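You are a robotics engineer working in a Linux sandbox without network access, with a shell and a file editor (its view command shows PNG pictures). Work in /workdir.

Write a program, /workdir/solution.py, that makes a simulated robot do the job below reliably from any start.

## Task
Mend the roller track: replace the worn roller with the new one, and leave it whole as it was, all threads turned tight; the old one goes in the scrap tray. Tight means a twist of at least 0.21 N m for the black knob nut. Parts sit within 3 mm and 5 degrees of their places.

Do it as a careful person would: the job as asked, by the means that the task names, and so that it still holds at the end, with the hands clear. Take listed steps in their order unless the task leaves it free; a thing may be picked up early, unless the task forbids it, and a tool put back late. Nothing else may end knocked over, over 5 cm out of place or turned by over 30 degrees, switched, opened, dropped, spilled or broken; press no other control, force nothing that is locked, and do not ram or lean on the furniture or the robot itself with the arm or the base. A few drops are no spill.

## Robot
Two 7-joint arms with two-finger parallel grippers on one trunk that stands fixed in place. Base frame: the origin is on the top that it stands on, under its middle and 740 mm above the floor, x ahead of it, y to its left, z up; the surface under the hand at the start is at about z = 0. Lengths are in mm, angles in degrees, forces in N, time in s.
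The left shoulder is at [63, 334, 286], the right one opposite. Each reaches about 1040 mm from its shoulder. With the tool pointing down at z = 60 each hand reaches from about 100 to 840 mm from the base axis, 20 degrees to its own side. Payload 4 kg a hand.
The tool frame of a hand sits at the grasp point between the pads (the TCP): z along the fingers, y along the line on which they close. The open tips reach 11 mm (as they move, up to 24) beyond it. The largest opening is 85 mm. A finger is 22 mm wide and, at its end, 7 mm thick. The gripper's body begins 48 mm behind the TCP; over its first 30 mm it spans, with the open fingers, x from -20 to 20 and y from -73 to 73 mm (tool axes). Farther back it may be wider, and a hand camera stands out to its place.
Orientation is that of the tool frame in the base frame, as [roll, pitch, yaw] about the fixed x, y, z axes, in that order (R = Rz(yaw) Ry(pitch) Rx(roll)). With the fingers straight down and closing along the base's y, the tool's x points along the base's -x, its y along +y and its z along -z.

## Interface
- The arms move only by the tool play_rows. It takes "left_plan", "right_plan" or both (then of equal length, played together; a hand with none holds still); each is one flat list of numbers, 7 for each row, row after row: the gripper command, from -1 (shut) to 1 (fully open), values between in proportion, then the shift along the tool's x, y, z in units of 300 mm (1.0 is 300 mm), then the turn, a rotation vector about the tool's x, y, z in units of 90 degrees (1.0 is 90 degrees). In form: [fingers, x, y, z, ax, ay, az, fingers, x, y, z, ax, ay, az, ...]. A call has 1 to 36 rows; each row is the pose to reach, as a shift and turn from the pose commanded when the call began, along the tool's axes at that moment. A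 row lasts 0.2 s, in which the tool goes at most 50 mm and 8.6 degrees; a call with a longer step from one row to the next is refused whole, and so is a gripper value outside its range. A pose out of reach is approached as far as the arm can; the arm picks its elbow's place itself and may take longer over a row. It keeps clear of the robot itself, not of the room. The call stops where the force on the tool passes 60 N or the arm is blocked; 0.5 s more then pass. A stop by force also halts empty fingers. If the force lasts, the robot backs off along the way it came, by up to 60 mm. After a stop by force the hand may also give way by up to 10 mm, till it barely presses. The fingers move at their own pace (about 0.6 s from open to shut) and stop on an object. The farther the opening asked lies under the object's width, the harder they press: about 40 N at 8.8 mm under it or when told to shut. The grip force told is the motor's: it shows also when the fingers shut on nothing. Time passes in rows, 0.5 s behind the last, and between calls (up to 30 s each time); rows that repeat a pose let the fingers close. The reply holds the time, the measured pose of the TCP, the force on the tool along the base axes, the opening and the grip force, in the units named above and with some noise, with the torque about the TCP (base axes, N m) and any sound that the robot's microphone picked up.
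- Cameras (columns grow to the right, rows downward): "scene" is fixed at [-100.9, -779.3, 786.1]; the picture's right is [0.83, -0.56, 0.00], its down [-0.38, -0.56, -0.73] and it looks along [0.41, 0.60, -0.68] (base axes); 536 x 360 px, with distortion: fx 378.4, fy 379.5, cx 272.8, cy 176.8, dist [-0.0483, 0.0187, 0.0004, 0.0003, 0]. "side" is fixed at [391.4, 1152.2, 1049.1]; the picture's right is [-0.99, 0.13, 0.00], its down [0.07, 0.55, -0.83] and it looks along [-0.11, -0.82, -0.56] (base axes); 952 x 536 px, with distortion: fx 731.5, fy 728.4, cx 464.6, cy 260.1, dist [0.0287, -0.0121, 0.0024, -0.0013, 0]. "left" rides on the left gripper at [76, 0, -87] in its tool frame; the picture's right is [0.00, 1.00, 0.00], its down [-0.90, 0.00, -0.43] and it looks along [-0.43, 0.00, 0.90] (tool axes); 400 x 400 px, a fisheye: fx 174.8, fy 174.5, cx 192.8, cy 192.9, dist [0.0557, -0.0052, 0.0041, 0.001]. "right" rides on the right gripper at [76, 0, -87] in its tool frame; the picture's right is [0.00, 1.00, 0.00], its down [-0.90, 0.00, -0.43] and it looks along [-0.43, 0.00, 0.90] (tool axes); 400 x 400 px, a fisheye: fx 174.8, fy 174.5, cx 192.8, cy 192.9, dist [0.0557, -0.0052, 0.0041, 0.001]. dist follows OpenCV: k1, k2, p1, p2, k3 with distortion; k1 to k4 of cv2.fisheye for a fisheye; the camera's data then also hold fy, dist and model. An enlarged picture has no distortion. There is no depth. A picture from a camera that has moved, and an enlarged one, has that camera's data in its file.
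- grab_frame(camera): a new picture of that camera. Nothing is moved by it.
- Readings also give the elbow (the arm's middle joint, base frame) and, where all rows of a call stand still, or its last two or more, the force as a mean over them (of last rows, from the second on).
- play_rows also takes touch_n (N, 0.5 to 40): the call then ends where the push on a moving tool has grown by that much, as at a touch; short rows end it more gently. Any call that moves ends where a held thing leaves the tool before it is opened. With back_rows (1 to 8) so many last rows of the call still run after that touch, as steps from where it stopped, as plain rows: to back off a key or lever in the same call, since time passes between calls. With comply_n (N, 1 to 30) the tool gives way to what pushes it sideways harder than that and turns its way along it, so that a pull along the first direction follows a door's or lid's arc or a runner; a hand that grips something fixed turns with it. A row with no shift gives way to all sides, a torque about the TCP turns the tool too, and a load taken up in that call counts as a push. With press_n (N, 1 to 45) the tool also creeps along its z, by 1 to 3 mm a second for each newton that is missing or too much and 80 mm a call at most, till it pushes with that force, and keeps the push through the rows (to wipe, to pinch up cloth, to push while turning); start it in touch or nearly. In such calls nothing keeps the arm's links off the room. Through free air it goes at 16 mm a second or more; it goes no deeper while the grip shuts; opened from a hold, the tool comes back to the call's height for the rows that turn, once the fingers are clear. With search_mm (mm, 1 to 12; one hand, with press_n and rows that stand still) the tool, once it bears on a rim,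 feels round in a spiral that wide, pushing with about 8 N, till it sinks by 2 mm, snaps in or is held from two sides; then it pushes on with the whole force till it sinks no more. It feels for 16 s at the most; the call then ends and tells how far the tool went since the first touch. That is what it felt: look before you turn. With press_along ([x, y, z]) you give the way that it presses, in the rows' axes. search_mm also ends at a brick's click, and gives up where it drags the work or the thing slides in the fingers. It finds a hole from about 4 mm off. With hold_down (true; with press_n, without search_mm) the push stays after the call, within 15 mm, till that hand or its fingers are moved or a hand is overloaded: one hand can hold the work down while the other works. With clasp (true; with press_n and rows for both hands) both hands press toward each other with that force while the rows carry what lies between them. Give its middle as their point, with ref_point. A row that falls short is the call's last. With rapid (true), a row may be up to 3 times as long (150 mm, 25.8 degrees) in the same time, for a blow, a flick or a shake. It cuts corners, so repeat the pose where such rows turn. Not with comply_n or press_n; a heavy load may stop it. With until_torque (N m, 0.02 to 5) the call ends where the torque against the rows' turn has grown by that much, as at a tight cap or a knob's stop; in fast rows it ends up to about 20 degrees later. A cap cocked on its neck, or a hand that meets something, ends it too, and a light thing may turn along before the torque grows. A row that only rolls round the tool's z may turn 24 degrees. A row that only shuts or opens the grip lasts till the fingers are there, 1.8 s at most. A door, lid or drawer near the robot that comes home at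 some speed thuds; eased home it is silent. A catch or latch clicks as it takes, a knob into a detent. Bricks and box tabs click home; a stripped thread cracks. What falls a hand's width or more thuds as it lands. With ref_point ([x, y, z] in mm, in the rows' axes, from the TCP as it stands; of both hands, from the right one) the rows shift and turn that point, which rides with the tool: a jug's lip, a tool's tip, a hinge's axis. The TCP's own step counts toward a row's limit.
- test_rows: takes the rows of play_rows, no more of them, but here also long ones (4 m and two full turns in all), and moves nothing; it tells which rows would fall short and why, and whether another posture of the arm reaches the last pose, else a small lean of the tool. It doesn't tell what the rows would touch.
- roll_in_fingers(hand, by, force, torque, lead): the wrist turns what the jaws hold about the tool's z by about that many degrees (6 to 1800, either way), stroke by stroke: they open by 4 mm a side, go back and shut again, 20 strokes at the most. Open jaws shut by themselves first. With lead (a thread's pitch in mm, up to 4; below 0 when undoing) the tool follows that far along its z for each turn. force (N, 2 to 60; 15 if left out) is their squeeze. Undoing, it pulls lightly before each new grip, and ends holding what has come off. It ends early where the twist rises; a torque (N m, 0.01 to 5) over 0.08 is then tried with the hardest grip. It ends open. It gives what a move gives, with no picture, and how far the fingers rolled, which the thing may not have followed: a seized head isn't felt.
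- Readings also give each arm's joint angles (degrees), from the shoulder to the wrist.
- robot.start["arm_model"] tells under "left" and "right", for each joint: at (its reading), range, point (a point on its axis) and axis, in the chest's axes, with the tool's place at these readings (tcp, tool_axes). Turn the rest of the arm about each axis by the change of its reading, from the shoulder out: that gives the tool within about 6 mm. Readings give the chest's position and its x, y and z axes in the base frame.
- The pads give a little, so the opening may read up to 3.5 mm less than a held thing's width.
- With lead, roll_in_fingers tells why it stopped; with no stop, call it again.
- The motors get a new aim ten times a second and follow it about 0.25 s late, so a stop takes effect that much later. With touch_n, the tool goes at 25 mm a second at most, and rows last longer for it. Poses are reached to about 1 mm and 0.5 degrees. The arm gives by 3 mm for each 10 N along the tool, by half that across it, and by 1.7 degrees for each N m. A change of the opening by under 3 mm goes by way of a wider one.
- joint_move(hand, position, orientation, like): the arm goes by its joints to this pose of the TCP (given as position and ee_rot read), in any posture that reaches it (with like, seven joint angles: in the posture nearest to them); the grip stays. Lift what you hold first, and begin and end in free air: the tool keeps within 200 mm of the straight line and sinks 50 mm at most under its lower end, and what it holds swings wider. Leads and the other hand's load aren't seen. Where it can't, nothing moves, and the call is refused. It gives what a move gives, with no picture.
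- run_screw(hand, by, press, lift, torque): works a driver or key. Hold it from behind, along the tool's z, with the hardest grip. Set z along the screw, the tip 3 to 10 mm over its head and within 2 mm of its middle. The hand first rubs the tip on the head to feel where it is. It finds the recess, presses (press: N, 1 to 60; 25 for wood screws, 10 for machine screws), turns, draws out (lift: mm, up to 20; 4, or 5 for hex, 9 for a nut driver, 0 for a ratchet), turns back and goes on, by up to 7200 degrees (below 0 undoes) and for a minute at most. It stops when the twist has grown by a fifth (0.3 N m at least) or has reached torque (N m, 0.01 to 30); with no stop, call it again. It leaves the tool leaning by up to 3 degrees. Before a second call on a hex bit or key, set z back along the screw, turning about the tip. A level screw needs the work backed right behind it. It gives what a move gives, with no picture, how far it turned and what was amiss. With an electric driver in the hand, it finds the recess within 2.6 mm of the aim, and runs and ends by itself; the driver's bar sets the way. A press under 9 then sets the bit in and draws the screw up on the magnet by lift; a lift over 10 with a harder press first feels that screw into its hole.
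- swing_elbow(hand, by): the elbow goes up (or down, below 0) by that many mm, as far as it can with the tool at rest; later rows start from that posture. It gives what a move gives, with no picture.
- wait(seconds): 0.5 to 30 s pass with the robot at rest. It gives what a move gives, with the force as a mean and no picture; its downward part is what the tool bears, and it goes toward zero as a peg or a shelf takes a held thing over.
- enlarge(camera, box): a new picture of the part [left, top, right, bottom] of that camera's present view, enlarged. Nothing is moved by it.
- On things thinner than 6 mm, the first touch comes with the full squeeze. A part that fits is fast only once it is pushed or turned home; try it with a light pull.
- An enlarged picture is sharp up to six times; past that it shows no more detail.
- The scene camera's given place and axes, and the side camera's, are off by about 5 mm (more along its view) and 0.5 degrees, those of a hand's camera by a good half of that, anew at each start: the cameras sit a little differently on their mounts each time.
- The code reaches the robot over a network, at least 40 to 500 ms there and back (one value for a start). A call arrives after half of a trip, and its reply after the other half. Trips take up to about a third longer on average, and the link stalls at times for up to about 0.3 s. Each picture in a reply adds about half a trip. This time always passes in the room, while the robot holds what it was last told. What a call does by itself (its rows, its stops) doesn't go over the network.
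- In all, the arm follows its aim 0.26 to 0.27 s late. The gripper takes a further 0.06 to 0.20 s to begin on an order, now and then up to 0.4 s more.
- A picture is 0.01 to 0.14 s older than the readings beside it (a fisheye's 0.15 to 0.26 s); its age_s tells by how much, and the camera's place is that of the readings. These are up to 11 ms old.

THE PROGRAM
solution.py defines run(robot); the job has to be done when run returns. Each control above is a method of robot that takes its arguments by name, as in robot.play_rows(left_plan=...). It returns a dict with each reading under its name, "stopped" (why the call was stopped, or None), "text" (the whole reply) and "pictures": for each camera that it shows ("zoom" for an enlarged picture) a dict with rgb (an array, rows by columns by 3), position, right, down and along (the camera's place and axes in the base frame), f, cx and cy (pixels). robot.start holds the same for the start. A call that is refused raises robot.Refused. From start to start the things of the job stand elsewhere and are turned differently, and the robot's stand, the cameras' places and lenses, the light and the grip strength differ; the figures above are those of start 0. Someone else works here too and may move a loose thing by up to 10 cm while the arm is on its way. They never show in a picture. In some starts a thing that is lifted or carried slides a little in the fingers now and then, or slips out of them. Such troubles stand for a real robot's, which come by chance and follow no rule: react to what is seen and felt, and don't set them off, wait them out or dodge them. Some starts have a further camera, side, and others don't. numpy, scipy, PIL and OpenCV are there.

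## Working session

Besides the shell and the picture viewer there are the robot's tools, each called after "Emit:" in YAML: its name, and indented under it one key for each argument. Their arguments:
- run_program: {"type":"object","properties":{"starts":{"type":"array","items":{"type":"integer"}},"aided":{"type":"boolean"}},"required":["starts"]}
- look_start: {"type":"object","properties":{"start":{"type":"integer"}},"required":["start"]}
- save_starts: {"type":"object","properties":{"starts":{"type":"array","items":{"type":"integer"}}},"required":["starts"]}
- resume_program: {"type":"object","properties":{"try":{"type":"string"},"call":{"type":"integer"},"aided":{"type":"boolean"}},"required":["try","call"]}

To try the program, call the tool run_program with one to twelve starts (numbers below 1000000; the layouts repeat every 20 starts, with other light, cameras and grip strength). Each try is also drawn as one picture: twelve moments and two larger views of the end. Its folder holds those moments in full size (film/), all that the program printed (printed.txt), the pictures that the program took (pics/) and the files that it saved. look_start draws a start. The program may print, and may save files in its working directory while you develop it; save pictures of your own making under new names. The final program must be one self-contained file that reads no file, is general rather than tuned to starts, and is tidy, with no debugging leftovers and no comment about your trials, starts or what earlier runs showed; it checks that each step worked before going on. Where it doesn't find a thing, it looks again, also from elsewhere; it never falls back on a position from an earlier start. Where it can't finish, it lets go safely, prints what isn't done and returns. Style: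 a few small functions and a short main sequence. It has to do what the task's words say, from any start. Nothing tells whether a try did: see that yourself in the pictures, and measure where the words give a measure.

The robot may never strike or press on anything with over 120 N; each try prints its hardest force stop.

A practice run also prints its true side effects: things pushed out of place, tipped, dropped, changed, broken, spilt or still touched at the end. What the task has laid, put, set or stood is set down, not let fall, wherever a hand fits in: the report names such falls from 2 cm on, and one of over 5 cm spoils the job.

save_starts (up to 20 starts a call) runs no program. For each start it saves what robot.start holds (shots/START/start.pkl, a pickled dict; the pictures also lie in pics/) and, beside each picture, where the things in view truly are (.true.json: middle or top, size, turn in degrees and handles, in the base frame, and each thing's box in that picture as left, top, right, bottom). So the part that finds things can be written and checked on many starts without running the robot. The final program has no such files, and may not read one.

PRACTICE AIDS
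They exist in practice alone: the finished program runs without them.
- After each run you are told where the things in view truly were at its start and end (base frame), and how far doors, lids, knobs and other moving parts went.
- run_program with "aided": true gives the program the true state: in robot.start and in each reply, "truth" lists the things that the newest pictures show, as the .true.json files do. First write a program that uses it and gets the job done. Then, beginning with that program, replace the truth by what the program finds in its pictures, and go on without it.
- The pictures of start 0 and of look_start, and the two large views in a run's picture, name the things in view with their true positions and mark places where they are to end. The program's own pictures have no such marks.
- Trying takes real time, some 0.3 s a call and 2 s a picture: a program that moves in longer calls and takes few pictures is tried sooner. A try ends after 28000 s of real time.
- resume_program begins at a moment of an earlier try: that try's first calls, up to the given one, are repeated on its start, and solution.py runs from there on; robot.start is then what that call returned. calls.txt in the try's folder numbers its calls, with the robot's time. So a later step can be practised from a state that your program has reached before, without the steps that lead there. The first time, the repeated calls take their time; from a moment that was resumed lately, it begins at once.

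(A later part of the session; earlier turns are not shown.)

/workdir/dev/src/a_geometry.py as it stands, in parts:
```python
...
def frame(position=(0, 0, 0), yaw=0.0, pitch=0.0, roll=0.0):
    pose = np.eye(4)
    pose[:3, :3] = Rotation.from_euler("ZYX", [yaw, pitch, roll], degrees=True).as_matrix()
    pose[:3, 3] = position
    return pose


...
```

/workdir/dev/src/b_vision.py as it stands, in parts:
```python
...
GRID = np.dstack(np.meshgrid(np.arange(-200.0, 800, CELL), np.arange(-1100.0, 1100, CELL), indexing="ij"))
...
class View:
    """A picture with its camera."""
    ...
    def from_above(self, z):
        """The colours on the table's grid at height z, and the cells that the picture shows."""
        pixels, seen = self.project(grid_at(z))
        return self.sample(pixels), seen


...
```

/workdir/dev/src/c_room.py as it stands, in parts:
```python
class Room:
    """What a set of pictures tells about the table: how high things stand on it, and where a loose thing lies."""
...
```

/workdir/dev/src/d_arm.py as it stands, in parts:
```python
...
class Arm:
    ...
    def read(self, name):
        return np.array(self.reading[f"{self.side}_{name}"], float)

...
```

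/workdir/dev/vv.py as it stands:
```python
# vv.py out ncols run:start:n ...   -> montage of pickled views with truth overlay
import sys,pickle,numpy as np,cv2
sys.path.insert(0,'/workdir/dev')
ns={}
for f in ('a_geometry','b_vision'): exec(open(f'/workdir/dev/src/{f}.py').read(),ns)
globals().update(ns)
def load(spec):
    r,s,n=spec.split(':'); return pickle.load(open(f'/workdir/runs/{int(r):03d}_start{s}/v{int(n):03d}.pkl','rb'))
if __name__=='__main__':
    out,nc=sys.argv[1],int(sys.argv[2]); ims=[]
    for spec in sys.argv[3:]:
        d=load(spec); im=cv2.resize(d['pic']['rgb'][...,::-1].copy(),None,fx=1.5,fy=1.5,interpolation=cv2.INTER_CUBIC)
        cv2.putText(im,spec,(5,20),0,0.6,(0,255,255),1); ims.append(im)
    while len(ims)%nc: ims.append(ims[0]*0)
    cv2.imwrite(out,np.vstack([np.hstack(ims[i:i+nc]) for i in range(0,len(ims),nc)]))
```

```bash
cd /workdir/runs; f() { grep -v ' twist \|take_posture.*True\|until_torque' $1/log.txt | awk -v a=$2 -v b=$3 '$1>=a && $1<=b' | cut -c1-250; }; echo 502; f 031_start502 260 900 | grep -v ' fit v'
```

```text
502
 262.5   locate guide rail 1 fits -> [112.  197.2   8.   -0.4   0.    0. ] ('TRUE', [112.0, 196.0, 8.0], 0.0, 0)
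 269.6   choose near rail pick [112.  197.2  27.5 179.6   0.   -0. ] place [222.4  -9.5  73.5  89.8   0.   -0. ] target [222.4  -9.5  54.  -90.2   0.    0. ]
 277.6    f 19 ['touch_n'] [112.2 197.4  27.2 179.5  -0.1   0. ] lag [-0.2 -0.2  0.3] F [0.3, 0.0, -0.7] Tz -0.02 gap 28.0 0.1 J [86 48  3 88 -4 43 98]  
 279.1 > roll_over  
 287.1    f 11 ['touch_n'] [111.8 207.4  39.8 179.5   0.    0. ] lag [  0.2  -0.2 -12.3] F [0.5, -0.4, 1.8] Tz 0.0 gap 0.0 28.9 J [86 48  3 86 -3 46 97] stopped in row 8 (right hand): the force on the tool changed by as much as was asked; the command
 293.0    f 26 ['press_n', 'press_along'] [112.4 231.5  29.1 179.5   0.   -0.1] lag [-0.4  0.9 10.7] F [0.8, 2.6, 1.0] Tz 0.04 gap 0.0 28.7 J [86 51  2 80 -2 48 97]  ["right hand out of reach, approached as far as the arm can: row 25 (row 25: the arm
 295.8    f 5 [] [112.  230.8  56.4 179.5   0.   -0.1] lag [ 0.4  0.7 68.6] F [1.3, 0.2, 0.1] Tz -0.01 gap 37.7 0.0 J [86 49  2 80 -2 51 96]  ['right hand out of reach, approached as far as the arm can: row 2 (row 2: the arm would meet the other arm;
 295.8 > survey  {'wide': False}
 297.6    f 8 [] [112.6 231.3  89.3 179.5   0.   -0.1] lag [ -0.6  -0.5 230.7] F [-0.2, 0.0, 0.6] Tz 0.03 gap 37.7 0.1 J [85 46  2 78 -1 56 96]  ['right hand out of reach, approached as far as the arm can: row 2 (row 2: the arm would meet the other a
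 311.1   locate guide rail 11 fits -> [111.  194.5   8.   -7.9   0.    0. ] ('TRUE', [111.0, 193.0, 9.0], -8.0, 90)
 311.1 > put_in near rail 
 325.0   choose near rail pick [111.  194.5  27.5 172.1   0.   -0. ] place [222.4  -9.5  73.5  89.8   0.   -0. ] target [222.4  -9.5  54.  -90.2   0.    0. ]
 328.4   locate guide rail 8 fits -> [112.  193.1   8.   -7.7   0.    0. ] ('TRUE', [111.0, 193.0, 9.0], -8.0, 90)
 337.9    f 19 ['touch_n'] [111.8 193.2  27.1 172.4  -0.1   0.2] lag [ 0.2 -0.1  0.4] F [-0.5, 0.3, 0.6] Tz -0.01 gap 28.1 0.1 J [85 48  2 89 -2 43 90]  
 339.4 > roll_over  
 347.4    f 11 ['touch_n'] [113.4 203.   41.8 172.4   0.   -0.1] lag [ -0.   -0.  -14.3] F [0.2, -0.5, 1.2] Tz 0.05 gap 0.1 30.2 J [86 47  2 87 -2 46 90] stopped in row 7 (right hand): the force on the tool changed by as much as was asked; the comman
 352.5    f 26 ['press_n', 'press_along'] [116.2 223.9  34.7 172.4   0.   -0.2] lag [0.5 3.9 7.1] F [0.3, 1.7, 1.8] Tz -0.03 gap 0.1 30.9 J [85 50  2 82 -2 48 90]  ["right hand out of reach, approached as far as the arm can: row 21 (row 21: the arm w
 352.5 !! Trouble: the near rail lay on its side.
 352.5 > recover  
 355.2    f 5 [] [116.1 223.2  47.8 172.4   0.   -0.1] lag [ 0.1  0.7 77.2] F [-0.6, -0.7, -1.0] Tz -0.03 gap 38.2 0.0 J [85 49  2 82 -2 49 90]  ['right hand out of reach, approached as far as the arm can: row 1 (row 1: the arm would meet the other a
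 355.2 > survey  {'wide': False}
 356.3    f 8 [] [116.2 223.   49.5 172.4   0.   -0.1] lag [ -0.1   0.2 270.5] F [0.2, 0.2, 0.3] Tz -0.02 gap 38.2 0.0 J [85 49  2 82 -2 49 90]  ['right hand out of reach, approached as far as the arm can: row 1 (row 1: the arm would meet the other a
 369.3   locate guide rail 11 fits -> [111.3 194.5   8.   -7.9   0.    0. ] ('TRUE', [112.0, 193.0, 9.0], -8.0, 90)
 369.3 > put_in near rail 
 383.4   choose near rail pick [111.3 194.5  27.5 172.1   0.   -0. ] place [222.4  -9.5  73.5  89.8   0.   -0. ] target [222.4  -9.5  54.  -90.2   0.    0. ]
 386.7   locate guide rail 8 fits -> [112.  193.2   8.   -7.8   0.    0. ] ('TRUE', [112.0, 193.0, 9.0], -8.0, 90)
 397.1    f 19 ['touch_n'] [111.8 193.3  27.1 172.2   0.    0.2] lag [ 0.2 -0.1  0.4] F [-1.0, -0.4, -1.1] Tz 0.01 gap 28.0 0.0 J [85 48  1 89 -1 43 89]  
 398.5 > roll_over  
 406.5    f 11 ['touch_n'] [113.6 203.9  41.9 172.2   0.    0.2] lag [ -0.2  -0.8 -14.4] F [-0.2, -0.7, 0.8] Tz 0.02 gap 0.2 30.2 J [85 48  1 86 -1 46 89] stopped in row 8 (right hand): the force on the tool changed by as much as was asked; the comma
 411.6    f 25 ['press_n', 'press_along'] [115.7 223.4  34.6 172.2   0.    0.1] lag [1.3 5.3 7.2] F [-0.2, 0.5, 1.1] Tz 0.01 gap 0.2 30.1 J [85 50  1 82 -1 48 89]  ["right hand out of reach, approached as far as the arm can: row 21 (row 21: the arm w
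 411.6 !! Trouble: the near rail lay on its side.
 411.6 > recover  
 414.3    f 5 [] [115.4 223.5  52.1 172.2   0.    0.1] lag [ 0.3 -0.1 72.9] F [-0.4, -0.3, 0.5] Tz -0.03 gap 38.1 0.0 J [85 49  1 81 -1 50 89]  ['right hand out of reach, approached as far as the arm can: row 2 (row 2: the arm would meet the other ar
 414.3 > survey  {'wide': True}
 415.6    f 8 [] [116.1 223.   96.6 172.2   0.   -0.1] lag [ -0.7   0.5 223.4] F [0.8, 0.5, -0.3] Tz -0.02 gap 38.1 0.1 J [84 45  0 80  0 55 88]  ['right hand out of reach, approached as far as the arm can: row 2 (row 2: the arm would meet the other 
 461.0   locate guide rail 10 fits -> [110.9 194.3   8.   -7.9   0.    0. ] ('TRUE', [112.0, 193.0, 9.0], -8.0, 90)
 461.0 > put_in near rail 
 476.1   choose near rail pick [110.9 194.3  27.5 172.1   0.   -0. ] place [222.4  -9.5  73.5  89.8   0.   -0. ] target [222.4  -9.5  54.  -90.2   0.    0. ]
 479.4   locate guide rail 11 fits -> [112.4 192.9   8.   -7.8   0.    0. ] ('TRUE', [112.0, 193.0, 9.0], -8.0, 90)
 489.9    f 19 ['touch_n'] [112.3 192.6  27.2 172.2   0.2   0.1] lag [0.1 0.3 0.3] F [-0.6, -0.4, 0.3] Tz -0.01 gap 28.0 0.1 J [88 48  5 90 -6 43 92]  
 491.5 !! Trouble: the near rail is not in the fingers.
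 491.5 > recover  
 494.9 > survey  {'wide': True}
 542.2   locate guide rail 10 fits -> [ 61.4 250.    8.   -7.9   0.    0. ] ('TRUE', [61.0, 249.0, 9.0], -8.0, 90)
 542.2 > put_in near rail 
 565.1   choose near rail pick [160.4 236.3  27.5  -7.9   0.   -0. ] place [ 222.  -109.5   73.5  -90.2    0.    -0. ] target [222.4  -9.5  54.  -90.2   0.    0. ]
 568.5   locate guide rail 1 fits -> [ 52.3 250.    8.   -7.8   0.    0. ] ('TRUE', [61.0, 249.0, 9.0], -8.0, 90)
 575.3    f 19 ['touch_n'] [151.  236.5  27.6  -7.8  -0.1   0.1] lag [ 0.4 -0.  -0.1] F [0.4, 0.5, 0.0] Tz -0.03 gap 27.9 0.1 J [ 88  53  13  78 -14  50 -79]  
 577.0 > roll_over  
 584.7    f 10 ['touch_n'] [150.2 226.2  41.7  -7.8  -0.1   0.1] lag [ -0.2   0.4 -14.2] F [0.0, -0.6, 0.2] Tz 0.0 gap 0.0 28.1 J [ 88  50  14  80 -13  50 -79] stopped in row 7 (right hand): the force on the tool changed by as much as was asked; the 
 590.8    f 26 ['press_n', 'press_along'] [146.8 201.4  30.7  -7.8  -0.1   0.1] lag [ 0.  0. 11.] F [-0.1, -0.7, 0.3] Tz 0.02 gap 0.0 27.7 J [ 88  49  13  87 -14  46 -78]  
 590.8 !! Trouble: the near rail lay on its side.
 590.8 > recover  
 594.2 > survey  {'wide': True}
 641.8   locate guide rail 1 fits -> [ 60.8 245.4   8.   -1.6   0.    0. ] ('TRUE', [60.0, 244.0, 8.0], -1.0, 0)
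 641.8 > put_in near rail 
 652.3   choose near rail pick [160.8 242.7  27.5  -1.6   0.   -0. ] place [ 222.  -109.5   73.5  -90.2    0.    -0. ] target [222.4  -9.5  54.  -90.2   0.    0. ]
 655.6   locate guide rail 1 fits -> [ 59.3 245.4   8.   -1.6   0.    0. ] ('TRUE', [60.0, 244.0, 8.0], -1.0, 0)
 662.3    f 19 ['touch_n'] [160.  242.2  27.1  -1.4   0.1   0.1] lag [-0.7  0.5  0.4] F [0.7, -1.2, 0.4] Tz -0.04 gap 28.2 0.0 J [ 86  54  13  76 -13  51 -72]  
 669.3    f 19 ['touch_n'] [159.3 242.7 119.6  -1.4   0.    0.2] lag [-0.  -0.  -0.1] F [-0.4, -0.4, -1.4] Tz 0.0 gap 17.9 37.2 J [ 87  46  14  72 -11  62 -74]  
 678.4    f 17 ['touch_n'] [ 222.  -110.1   89.1  -90.3   -0.1   -0.1] lag [  0.    0.6 -20.6] F [0.7, 1.6, -1.0] Tz -0.04 gap 17.9 38.1 J [  82   22   37  136  -28   29 -113] stopped in row 12 (right hand): the force on the tool changed by as much a
 685.5    f 3 ['press_n', 'press_along', 'search_mm'] [ 221.4 -108.1   72.8  -89.9   -0.2    0.1] lag [ 0.6 -2.  16.3] F [-0.9, -0.8, 4.8] Tz -0.07 gap 17.9 37.7 J [  80   24   34  137  -32   26 -110] stopped in row 3 (right hand): it sank and bears 
 685.5   lower  True
 688.4   deliver  sunk 1.1
 688.4 > survey  {'wide': False}
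 707.5   locate black knob nut 1 fits -> [136.7 114.3   7.5 179.8   0.    0. ] ('TRUE', [136.0, 113.0, 8.0], -36.0, 0)
 707.5 > turn_over near knob 
 707.5 !! Trouble: there is no room to turn the near knob over.
 707.5 > recover  
 711.3 > survey  {'wide': False}
 720.0   locate black knob nut 1 fits -> [135.9 113.9   7.5 179.8   0.    0. ] ('TRUE', [136.0, 113.0, 8.0], -36.0, 0)
 720.0 > turn_over near knob 
 720.0 !! Trouble: there is no room to turn the near knob over.
 720.0 > recover  
 723.7 > survey  {'wide': True}
 768.3   locate black knob nut 1 fits -> [135.9 113.9   7.5 179.8   0.    0. ] ('TRUE', [136.0, 113.0, 8.0], -36.0, 0)
 768.3 > turn_over near knob 
 781.0    f 1 [] [ 119.4 -478.   304.3  -64.9   33.4   -1.8] lag [-0.6 -1.6 15.7] F [-0.5, 0.4, 0.5] Tz 0.01 gap 38.0 0.0 J [-42   6  26 111   1  97   4] stopped in row 1 (right hand): the arm was blocked; the commanded pose is now the measured one 
 795.2   choose near knob pick [139.4 113.9  28.   -0.2  15.   -0. ] place [ 211.4 -500.9   28.   -15.2   15.    -0. ] target [ 208.  -500.     7.5  -15.2    0.     0. ]
 798.5   locate black knob nut 1 fits -> [135.8 112.7   7.5 179.8   0.    0. ] ('TRUE', [136.0, 113.0, 8.0], -36.0, 0)
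 805.2    f 19 ['touch_n'] [139.2 112.4  27.8  -0.2  14.9  -0.1] lag [0.1 0.3 0.2] F [0.2, 0.7, 0.4] Tz -0.03 gap 38.0 0.0 J [ 67  44  -5 102 -17  40 -57]  
 811.2    f 19 ['touch_n'] [139.4 112.6 120.3  -0.2  14.8  -0. ] lag [-0.1  0.1  0.2] F [-0.7, -0.4, 0.1] Tz 0.01 gap 28.0 38.2 J [ 68  35  -4  98 -15  53 -61]  
 825.8    f 33 ['touch_n'] [ 210.9 -500.9   27.4  -15.2   14.9    0.2] lag [ 0.5 -0.  -4.4] F [-0.6, -1.5, 0.4] Tz -0.01 gap 27.6 37.7 J [-25  35  21 135 -12  26  40] stopped in row 33 (right hand): the force on the tool changed by as much as was ask
 825.8   lower  True
 829.2   deliver  sunk 0.7
 841.5    f 19 ['touch_n'] [ 216.5 -491.5   25.2   45.    44.9    0.1] lag [ 0. -0. -0.] F [0.3, -0.7, -0.3] Tz -0.02 gap 38.5 0.0 J [ 12  51  18 132  33  35  16]  
 847.5    f 19 ['touch_n'] [ 216.5 -490.9  118.1   44.9   45.1    0.1] lag [ 0.  -0.6 -0.4] F [-0.6, -0.4, 0.3] Tz -0.01 gap 27.8 37.5 J [ 12  33  18 132  31  51  23]  
 852.3    f 15 [] [ 199.9 -491.4  114.9   46.   -25.9   -0.1] lag [ -4.4 -21.1  -2.9] F [0.4, -1.2, 0.0] Tz 0.0 gap 27.8 37.8 J [-96  21 -20 137 -23  40 143] stopped in row 12 (right hand): the arm was blocked (hand on something outside); the command
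 852.3 !! Trouble: the arm did not get where it was sent.
 852.3 > recover  
 852.3   choose near knob pick [ 199.9 -491.4  114.9   46.   -25.9   -0.1] place [ 255.9 -445.7   19.5   89.8  -45.    -0. ] target [ 256.  -428.     7.5   89.8    0.     0. ]
 854.6    f 11 [] [ 210.9 -473.5  114.1   57.3  -30.3   -0.5] lag [45.  27.8 -2.1] F [-0.4, 0.1, 0.2] Tz 0.03 gap 27.8 38.0 J [-95  25 -22 135 -20  44 147] stopped in row 5 (right hand): the arm was blocked; the commanded pose is now the measured one
 854.6   choose near knob pick [ 210.9 -473.5  114.1   57.3  -30.3   -0.5] place [ 303.5 -476.5   19.5   44.8  -45.    -0. ] target [ 316.  -464.     7.5   44.8    0.     0. ]
 856.7    f 7 [] [ 215.2 -470.7  115.    56.1  -31.1    0.1] lag [88.3 -5.8 -3. ] F [0.7, -1.2, -1.1] Tz 0.02 gap 27.8 37.5 J [-94  25 -23 135 -21  44 146] stopped in row 3 (right hand): the arm was blocked; the commanded pose is now the measured one
 856.7   choose near knob pick [ 215.2 -470.7  115.    56.1  -31.1    0.1] place [ 303.5 -476.5   19.5   44.8  -45.    -0. ] target [ 316.  -464.     7.5   44.8    0.     0. ]
 858.7    f 7 [] [ 220.1 -468.8  115.4   55.5  -31.9   -0.2] lag [83.4 -7.7 -3.4] F [0.1, -0.1, 0.3] Tz 0.01 gap 27.8 37.7 J [-95  26 -23 135 -22  44 147] stopped in row 3 (right hand): the arm was blocked; the commanded pose is now the measured one 
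 864.4    f 32 ['touch_n'] [ 219.7 -476.5   52.9   56.1  -30.3   -1.4] lag [  0.4   7.7 -32.9] F [-0.3, -0.5, 0.2] Tz -0.02 gap 27.8 38.0 J [-94  38 -23 137 -23  28 150] stopped in row 24 (right hand): the arm was blocked (upper arm on something outs
 867.3 > survey  {'wide': True}
```

```bash
cd /workdir/dev; cat cr.py | head -40; ls ../runs/031_start500 | head -5; f() { grep -v ' twist \|take_posture.*True\|until_torque' $1/log.txt | awk -v a=$2 -v b=$3 '$1>=a && $1<=b' | cut -c1-230; }; f ../runs/031_start500 1190 1700 | grep -v '   f '
```

```text
# cr.py out ncols name half run:start:n ...  -> crops round the true thing
import sys,numpy as np,cv2
from vv import *
out,nc,name,half=sys.argv[1],int(sys.argv[2]),sys.argv[3],int(sys.argv[4]); ims=[]
for spec in sys.argv[5:]:
    d=load(spec); v=View(d['pic'],d['corr'],d['gap'])
    for t in d['truth'] or []:
        if name in t['name'] and 'centre' in t and (t['centre'][2]<30 or t['tilt']>5):
            p,seen=v.project(np.array(t['centre'],float))
            if not seen: continue
            im=cv2.getRectSubPix(d['pic']['rgb'][...,::-1].copy(),(2*half,2*half),tuple(map(float,p)))
            im=cv2.resize(im,(300,300),interpolation=cv2.INTER_CUBIC)
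            cv2.putText(im,spec,(3,15),0,0.5,(0,255,255),1); cv2.putText(im,'%s t%s'%(np.int32(t['centre']).tolist(),t['tilt']),(3,290),0,0.5,(0,255,255),1); ims.append(im)
while len(ims)%nc: ims.append(ims[0]*0)
cv2.imwrite(out,np.vstack([np.hstack(ims[i:i+nc]) for i in range(0,len(ims),nc)]))
calls.txt
film
film.png
log.txt
pics
1190.6   fit v119 black knob nut guess [ 256.  -680.     7.5   -0.1    0.     0. ] -> [ 258.1 -677.2    7.5   -0.1    0.     0. ] sup 0.29 None 
1190.6   locate black knob nut 6 fits -> None None
1190.6 !! Trouble: the near knob was not found.
1190.6 > recover  
1197.8 > survey  {'wide': True}
1242.8   fit v126 black knob nut guess [ 256.  -680.     7.5   -0.1    0.     0. ] -> [ 258.1 -677.4    7.5   -0.1    0.     0. ] sup 0.32 None 
1242.8   locate black knob nut 6 fits -> None None
1242.8   search_gaps  None
1242.8 > survey  {'wide': True}
1293.2   fit v133 black knob nut guess [ 256.  -680.     7.5   -0.1    0.     0. ] -> [ 257.8 -676.8    7.5   -0.1    0.     0. ] sup 0.36 None 
1293.2   locate black knob nut 6 fits -> [ 257.8 -676.8    7.5   -0.1    0.     0. ] None
1293.2 > screw_on near knob 
1305.0   choose near knob pick [ 262.7 -679.6   28.4  -30.1   25.    -0. ] place [ 224.9 -215.5   96.4  -60.1   25.    -0. ] target [ 222.1 -210.6   75.5  -60.1    0.     0. ]
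1308.1   fit v134 black knob nut guess [ 257.8 -676.8    7.5   -0.1    0.     0. ] -> [ 259.3 -681.9    7.5   -0.1    0.     0. ] sup 0.72 None 
1308.1   locate black knob nut 1 fits -> [ 259.3 -681.9    7.5   -0.1    0.     0. ] None
1324.9   fit v135 black knob nut guess [ 223.9 -210.6  101.7  -60.2    0.     0.2] -> [ 224.  -213.9   97.9  -60.2    0.     0.2] sup 0.56 ('TRUE', [222.0, -206.0, 100.0], 133.0, 175) 
1341.7 !! Trouble: the near knob is not in the fingers.
1341.7 > recover  
1344.3 > survey  {'wide': True}
1394.2   fit v142 black knob nut guess [ 228.9 -212.    78.   -60.2    0.     0. ] -> [ 243.1 -206.3   78.   -60.2    0.     0. ] sup 0.13 ('TRUE', [261.0, -162.0, 42.0], 115.0, 26) 
1394.2   locate black knob nut 6 fits -> None None
1394.2   search_gaps  [ 264.2 -160.6   43.    -0.1    0.     0. ]
1394.2 > take_off near knob 
1403.5   choose near knob pick [ 264.2 -157.1   63.5   89.9   15.    -0. ] place [268.    7.5  28.   89.9  15.   -0. ] target [268.    4.    7.5  89.9   0.    0. ]
1425.3   lower  True
1428.2   deliver  sunk -4.4
1428.2 > survey  {'wide': True}
1472.7   fit v149 black knob nut guess [268.    4.    7.5  89.9   0.    0. ] -> [269.   -2.8   7.5  89.9   0.    0. ] sup 0.83 ('TRUE', [268.0, -2.0, 8.0], 113.0, 0) 
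1472.7   locate black knob nut 1 fits -> [269.   -2.8   7.5  89.9   0.    0. ] ('TRUE', [268.0, -2.0, 8.0], 113.0, 0)
1472.7 > screw_on near knob 
1476.8   choose near knob pick [269.    2.9  28.4  89.9  25.   -0. ] place [ 222.1 -204.9   96.4   89.9   25.    -0. ] target [ 222.1 -210.6   75.5   89.9    0.     0. ]
1479.9   fit v150 black knob nut guess [269.   -2.8   7.5  89.9   0.    0. ] -> [268.5  -2.1   7.5  89.9   0.    0. ] sup 0.94 ('TRUE', [268.0, -2.0, 8.0], 113.0, 0) 
1479.9   locate black knob nut 1 fits -> [268.5  -2.1   7.5  89.9   0.    0. ] ('TRUE', [268.0, -2.0, 8.0], 113.0, 0)
1495.3   fit v151 black knob nut guess [ 220.9 -210.3  101.5   89.9    0.    -0.1] -> [ 220.7 -210.8  101.5   89.9    0.    -0.1] sup 0.62 ('TRUE', [221.0, -210.0, 102.0], 113.0, 1) 
1499.9   lower  True
1502.3   deliver  sunk 0.4
1513.5   take_hold near knob (10, np.int64(70))
1681.9   run_down near knob (True, -94)
1684.3 > survey  {'wide': False}
```

```bash
cd /workdir/dev; f() { grep -v ' twist \|take_posture.*True\|until_torque' $1/log.txt | awk -v a=$2 -v b=$3 '$1>=a && $1<=b' | cut -c1-230; }; f ../runs/031_start509 380 1000 | grep -v 'f 1 \|f 2 ' | head -120
```

```text
 384.9    f 10 ['touch_n'] [ 101.  -602.1   42.2  -89.6   25.    -0.1] lag [  0.2  -0.3 -12.3] F [-0.3, 0.2, 0.4] Tz 0.01 gap 0.0 29.9 J [-84  40   0 115  -3  50  -3] stopped in row 8 (right hand): the force on the tool changed by
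 390.9    f 25 ['press_n', 'press_along'] [  76.7 -602.5   28.   -89.6   25.    -0.1] lag [-0.7  0.2 14.2] F [-0.1, 1.0, 0.6] Tz -0.02 gap 0.0 30.1 J [-87  42   1 115  -2  48   0]  
 394.4 > survey  {'wide': False}
 408.3   fit v021 guide rail guess [ 111.2 -596.6    8.   -89.6    0.     0. ] -> [ 116.7 -596.5    8.   -89.2    0.     0. ] sup 0.64 ('TRUE', [118.0, -597.0, 8.0], -90.0, 0) 
 408.3   locate guide rail 11 fits -> [ 116.7 -596.5    8.   -89.2    0.     0. ] ('TRUE', [118.0, -597.0, 8.0], -90.0, 0)
 408.3 > put_in near rail 
 423.8   choose near rail pick [ 116.8 -602.2   29.9  -89.2   25.    -0. ] place [ 171.5 -415.5   76.   -89.7   25.    -0. ] target [ 171.5 -409.8   54.   -89.7    0.     0. ]
 427.3   fit v022 guide rail guess [ 116.7 -596.5    8.   -89.2    0.     0. ] -> [ 117.7 -596.     8.   -89.3    0.     0. ] sup 1.00 ('TRUE', [118.0, -597.0, 8.0], -90.0, 0) 
 427.3   locate guide rail 1 fits -> [ 117.7 -596.     8.   -89.3    0.     0. ] ('TRUE', [118.0, -597.0, 8.0], -90.0, 0)
 434.2    f 19 ['touch_n'] [ 117.8 -602.2   30.4  -89.2   25.1    0.2] lag [-0.   0.5 -0.5] F [0.5, 0.4, 0.5] Tz -0.01 gap 27.8 0.0 J [-83  42  -1 114  -4  49  -5]  
 435.8   fit v023 guide rail guess [ 117.7 -596.     8.   -89.3    0.     0. ] -> [ 117.3 -595.9    8.4  -89.3    0.     0. ] sup 1.00 ('TRUE', [118.0, -597.0, 8.0], -90.0, 0) 
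 441.4    f 19 ['touch_n'] [ 118.1 -602.3  122.8  -89.2   25.     0.2] lag [-0.3  0.6 -0.9] F [0.3, 0.3, -1.6] Tz 0.01 gap 18.0 38.4 J [-82  30   0 111  -4  63  -5]  
 444.3   fit v024 guide rail guess [ 171.5 -409.3   98.9  -89.9    0.     0. ] -> [ 171.5 -408.8   98.9  -89.7    0.1    0. ] sup 0.85 ('TRUE', [172.0, -410.0, 99.0], -90.0, 0) 
 449.9    f 17 ['touch_n'] [ 171.4 -416.4   92.5  -89.9   25.     0. ] lag [  0.1   0.9 -21.5] F [0.2, -0.2, -0.1] Tz 0.0 gap 18.0 38.8 J [-70  23  -9 142 -13  39 -16] stopped in row 12 (right hand): the force on the tool changed 
 455.4    f 3 ['press_n', 'press_along', 'search_mm'] [ 171.8 -415.    76.3  -89.9   25.     0. ] lag [-0.4 -1.4 16.2] F [-0.3, -0.9, 4.3] Tz 0.06 gap 18.0 38.8 J [-70  26  -9 143 -14  34 -16] stopped in row 3 (right hand): it san
 455.4   lower  True
 458.3   deliver  sunk -0.3
 458.3   fit v025 guide rail guess [ 171.5 -409.8   54.   -89.7    0.     0. ] -> [ 171.6 -408.7   54.   -89.6    0.     0. ] sup 1.00 ('TRUE', [172.0, -410.0, 54.0], -90.0, 0) 
 458.3 > survey  {'wide': False}
 472.9   fit v028 black knob nut guess [172.   -8.    7.5  45.3   0.    0. ] -> [171.1  -5.9   7.5  45.3   0.    0. ] sup 0.75 ('TRUE', [173.0, -6.0, 8.0], -68.0, 0) 
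 472.9   locate black knob nut 1 fits -> [171.1  -5.9   7.5  45.3   0.    0. ] ('TRUE', [173.0, -6.0, 8.0], -68.0, 0)
 472.9 > turn_over near knob 
 492.5   choose near knob pick [176.7  -7.3  28.4 -14.7  25.   -0. ] place [ 201.  -874.8   28.4  -29.7   25.    -0. ] target [ 196.  -872.     7.5  -29.7    0.     0. ]
 495.9   fit v029 black knob nut guess [171.1  -5.9   7.5  45.3   0.    0. ] -> [171.8  -5.3   7.5  45.3   0.    0. ] sup 1.00 ('TRUE', [173.0, -6.0, 8.0], -68.0, 0) 
 495.9   locate black knob nut 1 fits -> [171.8  -5.3   7.5  45.3   0.    0. ] ('TRUE', [173.0, -6.0, 8.0], -68.0, 0)
 502.7    f 19 ['touch_n'] [176.7  -7.4  29.1 -14.7  25.    0. ] lag [ 0.6  0.6 -0.7] F [0.3, -0.2, 0.1] Tz 0.01 gap 38.1 0.2 J [ 36  42 -19 120 -20  31 -48]  
 508.8    f 19 ['touch_n'] [177.2  -6.8 121.4 -14.7  24.9   0.1] lag [ 0.1  0.  -0.5] F [0.1, 0.7, -0.1] Tz -0.03 gap 28.0 38.5 J [ 36  29 -18 116 -20  47 -53]  
 525.4    f 33 ['touch_n'] [ 201.6 -874.2   28.7  -29.8   25.1    0.1] lag [-0.6 -0.6 -5.3] F [0.7, -0.6, 0.3] Tz 0.0 gap 26.2 38.8 J [-62  66  13  53   4  82  39] stopped in row 33 (right hand): the force on the tool changed by a
 525.4   lower  True
 528.8   deliver  sunk -0.3
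 542.0    f 19 ['touch_n'] [ 208.2 -871.7   25.     0.    45.    -0.2] lag [-0.2 -0.2  0.2] F [1.0, 0.5, 0.8] Tz -0.02 gap 37.9 0.1 J [-39  76  44  56  -4  79  64]  
 548.6    f 19 ['touch_n'] [ 207.9 -871.4  117.7    0.    45.    -0.2] lag [ 0.1 -0.5 -0. ] F [-0.7, -0.2, -0.6] Tz 0.04 gap 27.0 38.9 J [-39  68  45  56   0  85  68]  
 561.5    f 31 ['touch_n'] [ 177.8 -872.5   24.8    0.   -45.1    0.3] lag [ 0.5  0.4 -4.3] F [-0.3, 0.2, 0.5] Tz 0.02 gap 27.0 39.0 J [-99  60   4  83 -55  63 139] stopped in row 31 (right hand): the force on the tool changed by 
 561.5   lower  True
 565.0   deliver  sunk 0.7
 573.5    f 18 ['touch_n'] [ 214.5 -871.6   24.9    0.4   45.    -0.1] lag [-0.8 -0.3  0.6] F [0.1, -0.7, -0.2] Tz -0.01 gap 37.8 0.1 J [-40  76  42  55  -2  79  63]  
 579.4    f 18 ['touch_n'] [ 213.7 -870.8  112.5    0.4   44.9   -0.1] lag [-0.  -1.1 -0.5] F [0.2, 0.9, -0.4] Tz -0.02 gap 25.9 39.0 J [-40  68  43  55   1  85  67]  
 592.3    f 33 ['touch_n'] [ 183.7 -872.6   28.1    0.5  -45.    -0.3] lag [ 0.3  0.5 -7.9] F [0.9, 0.6, 0.2] Tz 0.0 gap 25.9 38.7 J [-99  60   1  84 -54  61 138] stopped in row 33 (right hand): the force on the tool changed by as
 592.3   lower  True
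 596.3   deliver  sunk -2.9
 596.3 > survey  {'wide': False}
 614.6   fit v032 black knob nut guess [ 196.  -872.     7.5    0.3    0.     0. ] -> [ 197.2 -868.8    7.5    0.3    0.     0. ] sup 0.56 None 
 614.6   locate black knob nut 6 fits -> [ 197.2 -868.6    7.5    0.3    0.     0. ] None
 614.6 > screw_on near knob 
 624.4   choose near knob pick [ 202.2 -871.5   28.4  -29.7   25.    -0. ] place [ 176.4 -412.6   96.5  -29.7   25.    -0. ] target [ 171.5 -409.8   75.5  -29.7    0.     0. ]
 627.8   fit v033 black knob nut guess [ 197.2 -868.6    7.5    0.3    0.     0. ] -> [ 197.1 -872.3    7.5    0.3    0.     0. ] sup 0.61 None 
 627.8   locate black knob nut 9 fits -> [ 197.1 -872.3    7.5    0.3    0.     0. ] None
 636.0    f 19 ['touch_n'] [ 202.5 -875.5   27.6  -29.8   25.1   -0. ] lag [-0.4  0.3  0.8] F [-0.5, 0.4, -0.2] Tz 0.02 gap 38.2 0.1 J [-59  67  22  52  -4  82  43]  
 642.3    f 19 ['touch_n'] [ 202.1 -875.7  121.4  -29.8   25.     0. ] lag [-0.   0.5 -0.5] F [0.7, 0.1, 0.2] Tz 0.01 gap 27.7 38.7 J [-60  60  22  49  -2  91  45]  
 647.1   fit v034 black knob nut guess [ 169.  -409.    97.2  -29.8   -0.1   -0.1] -> [ 168.1 -408.2   98.8  -29.8   -0.1   -0.1] sup 0.33 ('TRUE', [167.0, -408.0, 98.0], -66.0, 179) 
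 651.9    f 10 ['touch_n'] [ 175.9 -412.9  103.8  -29.8   24.9   -0.2] lag [  0.5   0.3 -12.3] F [0.3, -0.2, 0.3] Tz -0.01 gap 27.7 38.9 J [-20  22  16 137  -4  47  10] stopped in row 8 (right hand): the force on the tool changed 
 658.2    f 3 ['press_n', 'press_along', 'search_mm'] [ 178.6 -414.    90.2  -29.8   25.4   -0.1] lag [-2.7  1.1 13.6] F [0.0, -0.6, 0.7] Tz -0.03 gap 27.7 38.6 J [-21  25  16 137  -5  44  11] stopped in row 3 (right hand): it san
 658.2   lower  True
 661.4   deliver  sunk 6.2
 661.4 > turn_over near knob 
 674.7   choose near knob pick [ 177.2 -409.8   90.5    0.3   25.    -0. ] place [189.5  41.5  28.4  15.3  25.   -0. ] target [184.   40.    7.5  15.3   0.    0. ]
 680.5    f 7 ['touch_n'] [ 176.6 -410.9   90.9    0.1   25.1    0.1] lag [ 0.6  1.1 -0.4] F [0.1, -0.1, -0.2] Tz 0.0 gap 38.6 0.0 J [-29  24 -13 139  18  43   0]  
 684.4    f 7 ['touch_n'] [ 176.8 -409.8  120.7    0.3   25.     0. ] lag [0.4 0.  0.2] F [0.2, 0.3, -0.7] Tz 0.02 gap 25.8 38.5 J [-30  19 -15 137  14  50   4]  
 689.2    f 19 [] [188.5  40.9 120.2  15.1  25.1  -0.1] lag [1.  0.6 0.7] F [0.7, -0.2, -0.1] Tz -0.03 gap 0.0 28.1 J [ 38  42 -32  96   2  63 -51]  ['heard: thud']
 689.2 !! Trouble: the near knob is not in the fingers.
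 689.2 > recover  
 691.9 > survey  {'wide': False}
 707.0   fit v037 black knob nut guess [183.   39.4  99.3  15.1   0.    0. ] -> [206.9  36.1  99.3  15.1   0.    0. ] sup 0.22 ('TRUE', [192.0, 24.0, 8.0], -55.0, 180) 
 707.0   locate black knob nut 6 fits -> [192.   22.8   7.5  15.1   0.    0. ] ('TRUE', [192.0, 24.0, 8.0], -55.0, 180)
 707.0 > screw_on near knob 
 716.2   choose near knob pick [196.   18.7  28.4 -44.9  25.   -0. ] place [ 176.4 -412.6   96.5  -29.7   25.    -0. ] target [ 171.5 -409.8   75.5  -29.7    0.     0. ]
 719.7   fit v038 black knob nut guess [192.   22.8   7.5  15.1   0.    0. ] -> [193.2  23.3   7.5  15.1   0.    0. ] sup 0.61 ('TRUE', [192.0, 24.0, 8.0], -55.0, 180) 
 719.7   locate black knob nut 6 fits -> [193.2  23.2   7.5  15.1   0.    0. ] ('TRUE', [192.0, 24.0, 8.0], -55.0, 180)
 727.7    f 19 ['touch_n'] [196.1  19.   28.9 -44.8  24.9  -0.1] lag [ 1.2  0.2 -0.5] F [-0.8, 0.3, -0.2] Tz 0.02 gap 37.8 0.1 J [ 29  43 -26 126 -29  15 -65]  
 733.8    f 19 ['touch_n'] [197.3  18.7 120.8 -44.8  24.9  -0.1] lag [-0.   0.5  0.1] F [0.1, 0.2, -0.4] Tz 0.01 gap 27.2 39.1 J [ 31  27 -23 122 -28  33 -72]  
 738.4   fit v039 black knob nut guess [ 169.  -410.2  101.7  -29.9    0.1   -0.1] -> [ 168.5 -409.4  102.3  -29.9    0.1   -0.1] sup 0.33 ('TRUE', [168.0, -410.0, 101.0], -41.0, 178) 
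 743.0    f 10 ['touch_n'] [ 175.7 -413.   104.7  -30.    25.1   -0.1] lag [  0.7   0.4 -13.2] F [-0.2, 0.1, 1.6] Tz -0.01 gap 27.2 38.8 J [-36  22  -4 136   3  47   0] stopped in row 7 (right hand): the force on the tool changed 
 748.7    f 3 ['press_n', 'press_along', 'search_mm'] [ 178.1 -414.3   90.5  -29.5   25.2    0.9] lag [-2.4  1.3 14.2] F [0.6, 0.3, -0.1] Tz -0.01 gap 27.2 38.5 J [-37  25  -3 136   3  44   1] stopped in row 3 (right hand): it san
 748.7   lower  True
 751.8   deliver  sunk 5.9
 751.8 > turn_over near knob 
 765.1   choose near knob pick [ 176.4 -412.6   90.5  -29.7   25.    -0. ] place [ 201.  -874.8   28.4  -29.7   25.    -0. ] target [ 196.  -872.     7.5  -29.7    0.     0. ]
 770.9    f 7 ['touch_n'] [ 177.1 -412.5   91.2  -29.5   25.     0.1] lag [-0.7 -0.1 -0.7] F [-0.2, -0.5, -0.3] Tz 0.02 gap 37.9 0.1 J [-34  24  -2 137   3  44   1]  
 774.6    f 7 ['touch_n'] [ 176.  -412.8  121.8  -29.5   24.9    0.1] lag [ 0.4  0.2 -0.9] F [0.2, 0.5, -0.1] Tz -0.01 gap 27.2 38.8 J [-34  19  -2 135   2  51   2]  
 788.7    f 33 ['touch_n'] [ 200.7 -875.3   28.1  -29.5   25.     0.1] lag [ 0.3  0.5 -4.7] F [1.2, -1.0, 0.7] Tz 0.01 gap 27.2 38.6 J [-64  66   9  53   8  82  37] stopped in row 33 (right hand): the force on the tool changed by 
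 788.7   lower  True
 792.6   deliver  sunk 0.3
 806.1    f 19 ['touch_n'] [ 207.4 -871.9   25.3    0.4   45.     0. ] lag [ 0.6 -0.  -0.1] F [-1.0, -0.4, 0.0] Tz 0.01 gap 37.9 0.0 J [-40  76  44  56  -3  79  64]  
 812.2    f 19 ['touch_n'] [ 207.7 -871.6  118.     0.4   45.    -0.1] lag [ 0.3 -0.3 -0.3] F [0.8, 0.0, 0.0] Tz -0.02 gap 28.3 38.6 J [-39  68  46  56  -1  85  69]  
 824.9    f 31 ['touch_n'] [ 178.  -872.7   25.9    0.2  -45.     0.3] lag [ 0.3  0.6 -5.4] F [-0.8, -0.6, 0.6] Tz 0.01 gap 28.3 38.0 J [-98  60   4  83 -55  63 139] stopped in row 31 (right hand): the force on the tool changed by
 824.9   lower  True
 828.2   deliver  sunk -0.4
 836.8    f 18 ['touch_n'] [ 213.1 -872.2   25.1    0.    45.    -0.2] lag [0.6 0.3 0.4] F [-0.2, 0.4, 0.2] Tz 0.0 gap 37.6 0.1 J [-40  76  43  55  -2  80  63]  
 843.0    f 18 ['touch_n'] [ 214.1 -871.5  112.6    0.    44.9   -0.3] lag [-0.4 -0.4 -0.6] F [0.3, 1.6, -0.2] Tz -0.02 gap 26.8 38.7 J [-40  68  44  55   1  85  67]  
 855.9    f 33 ['touch_n'] [ 183.9 -872.    25.     0.4  -44.9   -0.3] lag [ 0.1 -0.1 -4.8] F [-0.1, 0.4, 1.0] Tz 0.0 gap 26.8 38.8 J [-99  60   2  84 -55  61 139] stopped in row 33 (right hand): the force on the tool changed by a
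 855.9   lower  True
 859.8   deliver  sunk 0.2
 859.8 !! Trouble: the near knob was upside down.
 859.8 > recover  
 862.1 > survey  {'wide': True}
 916.5   fit v046 black knob nut guess [ 196.  -872.     7.5    0.3    0.     0. ] -> [ 196.1 -871.2    7.5    0.3    0.     0. ] sup 0.68 ('TRUE', [195.0, -872.0, 8.0], -150.0, 0) 
 916.5   locate black knob nut 6 fits -> [ 196.1 -871.2    7.5    0.3    0.     0. ] ('TRUE', [195.0, -872.0, 8.0], -150.0, 0)
 916.5 > screw_on near knob 
 927.9   choose near knob pick [ 201.  -874.1   28.4  -29.7   25.    -0. ] place [ 177.2 -409.8   96.5    0.3   25.    -0. ] target [ 171.5 -409.8   75.5    0.3    0.     0. ]
 931.3   fit v047 black knob nut guess [ 196.1 -871.2    7.5    0.3    0.     0. ] -> [ 194.4 -870.9    7.5    0.3    0.     0. ] sup 0.94 ('TRUE', [195.0, -872.0, 8.0], -150.0, 0) 
 931.3   locate black knob nut 1 fits -> [ 194.4 -870.9    7.5    0.3    0.     0. ] ('TRUE', [195.0, -872.0, 8.0], -150.0, 0)
 938.1    f 19 ['touch_n'] [ 198.9 -874.7   27.8  -29.8   24.9   -0.1] lag [0.5 0.9 0.6] F [0.4, -0.3, -0.1] Tz 0.04 gap 37.7 0.1 J [-59  66  22  54  -4  81  43]  
 944.2    f 19 ['touch_n'] [ 199.  -873.4  120.5  -29.8   24.9   -0.2] lag [ 0.4 -0.4  0.4] F [-0.2, 0.3, 0.2] Tz 0.02 gap 27.1 38.0 J [-59  60  23  51  -2  90  45]  
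 949.0   fit v048 black knob nut guess [ 172.5 -410.3   99.3    0.1   -0.2   -0.1] -> [ 171.7 -409.5   99.8    0.1   -0.2   -0.1] sup 0.67 ('TRUE', [174.0, -410.0, 101.0], -119.0, 2) 
 954.1    f 10 ['touch_n'] [ 176.2 -409.9   95.5   -0.    24.9    0.1] lag [ 1.   0.1 -4. ] F [0.2, -1.4, -0.7] Tz -0.16 gap 26.4 38.7 J [-10  22  11 140   7  42  15] stopped in row 10 (right hand): the force on the tool changed b
 954.1   lower  True
 957.4   deliver  sunk 1.0
 967.7    f 7 ['touch_n'] [ 176.6 -407.4   96.7   24.2   25.2   -0.1] lag [ 0.1 -0.1 -0.2] F [0.0, 0.4, 0.4] Tz -0.02 gap 38.3 0.0 J [-19  22 -16 142  26  42   3]  
 969.0   take_hold near knob (25, np.int64(60))
```

View /workdir/runs/031_start502/film.png

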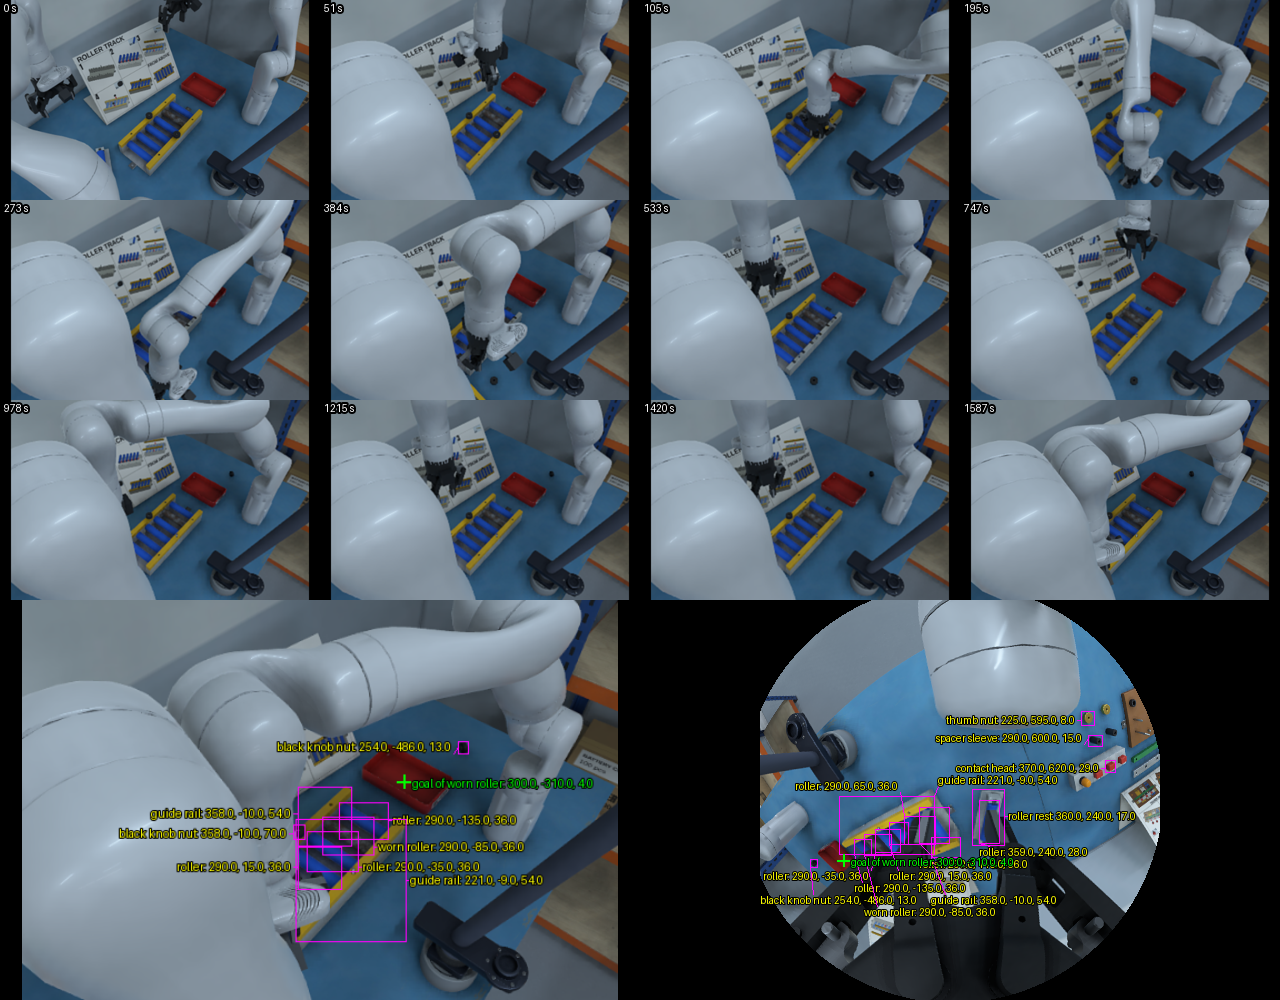

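```bash
cd /workdir/dev; cat rm.py; cat vv.py; grep -n 'locate black' ../runs/031_start502/log.txt | head -3; ls ../runs/031_start502/*.pkl | wc -l; grep ' fit v' ../runs/031_start502/log.txt | awk '$1>700 && $1<800' | cut -c1-100; grep -n 'track guess' ../runs/031_start502/log.txt | cut -c1-200
```

```text
import sys; from vv import *
exec(open('/workdir/dev/src/c_room.py').read(),globals())
from tr import truth
ims=[]
for spec in sys.argv[1:]:
    r,s,ns_=spec.split(':'); ds=[load(f'{r}:{s}:{n}') for n in ns_.split(',')]
    d0=load(f'{r}:{s}:1'); c=np.mean([t['centre'] for t in d0['truth'] if t['name']=='guide rail' and 'centre' in t],0)
    views=[View(d['pic'],d['corr'],d['gap']) for d in ds]
    room=Room(views,frame(c,-90))
    rgb=np.zeros(GRID.shape[:2]+(3,));w=np.zeros(GRID.shape[:2])
    for v in views:
        a,seen=v.from_above(0); rgb+=a*seen[...,None]; w+=seen
    rgb/=np.maximum(w,1)[...,None]
    t=cv2.applyColorMap(np.clip((room.top+50)*1.2,0,255).astype(np.uint8),cv2.COLORMAP_JET)
    ims.append(np.hstack([rgb[::-1,::-1,::-1].astype(np.uint8),t[::-1,::-1]]))
cv2.imwrite('/tmp/m1.png',cv2.resize(np.vstack(ims),None,fx=1.3,fy=1.3))
# vv.py out ncols run:start:n ...   -> montage of pickled views with truth overlay
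import sys,pickle,numpy as np,cv2
sys.path.insert(0,'/workdir/dev')
ns={}
for f in ('a_geometry','b_vision'): exec(open(f'/workdir/dev/src/{f}.py').read(),ns)
globals().update(ns)
def load(spec):
    r,s,n=spec.split(':'); return pickle.load(open(f'/workdir/runs/{int(r):03d}_start{s}/v{int(n):03d}.pkl','rb'))
if __name__=='__main__':
    out,nc=sys.argv[1],int(sys.argv[2]); ims=[]
    for spec in sys.argv[3:]:
        d=load(spec); im=cv2.resize(d['pic']['rgb'][...,::-1].copy(),None,fx=1.5,fy=1.5,interpolation=cv2.INTER_CUBIC)
        cv2.putText(im,spec,(5,20),0,0.6,(0,255,255),1); ims.append(im)
    while len(ims)%nc: ims.append(ims[0]*0)
    cv2.imwrite(out,np.vstack([np.hstack(ims[i:i+nc]) for i in range(0,len(ims),nc)]))
163: 707.5   locate black knob nut 1 fits -> [136.7 114.3   7.5 179.8   0.    0. ] ('TRUE', [136.0, 113.0, 8.0], -36.0, 0)
172: 720.0   locate black knob nut 1 fits -> [135.9 113.9   7.5 179.8   0.    0. ] ('TRUE', [136.0, 113.0, 8.0], -36.0, 0)
185: 768.3   locate black knob nut 1 fits -> [135.9 113.9   7.5 179.8   0.    0. ] ('TRUE', [136.0, 113.0, 8.0], -36.0, 0)
165
 707.5   fit v056 black knob nut guess [136.  112.    7.5 179.8   0.    0. ] -> [136.7 114.3   7.5 1
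 720.0   fit v059 black knob nut guess [136.7 114.3   7.5 179.8   0.    0. ] -> [135.9 113.9   7.5 1
 768.3   fit v066 black knob nut guess [135.9 113.9   7.5 179.8   0.    0. ] -> [135.9 113.9   7.5 1
 798.5   fit v067 black knob nut guess [135.9 113.9   7.5 179.8   0.    0. ] -> [135.8 112.7   7.5 1
4:  40.1   fit v004 track guess [296.  -8.  54. -92.   0.   0.] -> [290.4  -9.7  54.  -90.2   0.    0. ] sup 0.87 None [-3.83, 1.08, 4.63, -0.24, -0.17, 0.01]
```

```bash
cd /workdir/dev; cat > rm2.py <<'E'
import sys; from vv import *
exec(open('/workdir/dev/src/c_room.py').read(),globals())
ims=[]
for spec in sys.argv[1:]:
    r,s,cx,cy,ns_=spec.split(':'); ds=[load(f'{r}:{s}:{n}') for n in ns_.split(',')]
    views=[View(d['pic'],d['corr'],d['gap']) for d in ds]
    room=Room(views,frame((float(cx),float(cy),54),-90))
    rgb=np.zeros(GRID.shape[:2]+(3,));w=np.zeros(GRID.shape[:2])
    for v in views:
        a,seen=v.from_above(0); rgb+=a*seen[...,None]; w+=seen
    rgb/=np.maximum(w,1)[...,None]
    t=cv2.applyColorMap(np.clip((room.top+50)*1.2,0,255).astype(np.uint8),cv2.COLORMAP_JET)
    im=np.hstack([rgb[::-1,::-1,::-1].astype(np.uint8),t[::-1,::-1]]).copy()
    for y in range(-1000,1001,200):
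        for o in (0,550): cv2.putText(im,str(y),(o+int((1100-y)/4)-10,245),0,0.3,(255,255,255),1); cv2.line(im,(o+int((1100-y)/4),228),(o+int((1100-y)/4),236),(255,255,255))
    ims.append(im)
cv2.imwrite('/tmp/m1.png',cv2.resize(np.vstack(ims),None,fx=1.5,fy=1.5))
E
python3 rm2.py 31:502:290:-10:57,58,59 31:502:290:-10:60,61,62,63,64,65,66; python3 cr.py /tmp/m2.png 4 knob 24 31:509:37 31:509:38 31:509:36 31:509:35 31:509:47 31:509:46 31:509:29 31:509:28; python3 vv.py /tmp/m3.png 3 31:500:30 31:500:31 31:500:32 31:500:134 31:502:60 31:502:66
```

```text
(no output)
```

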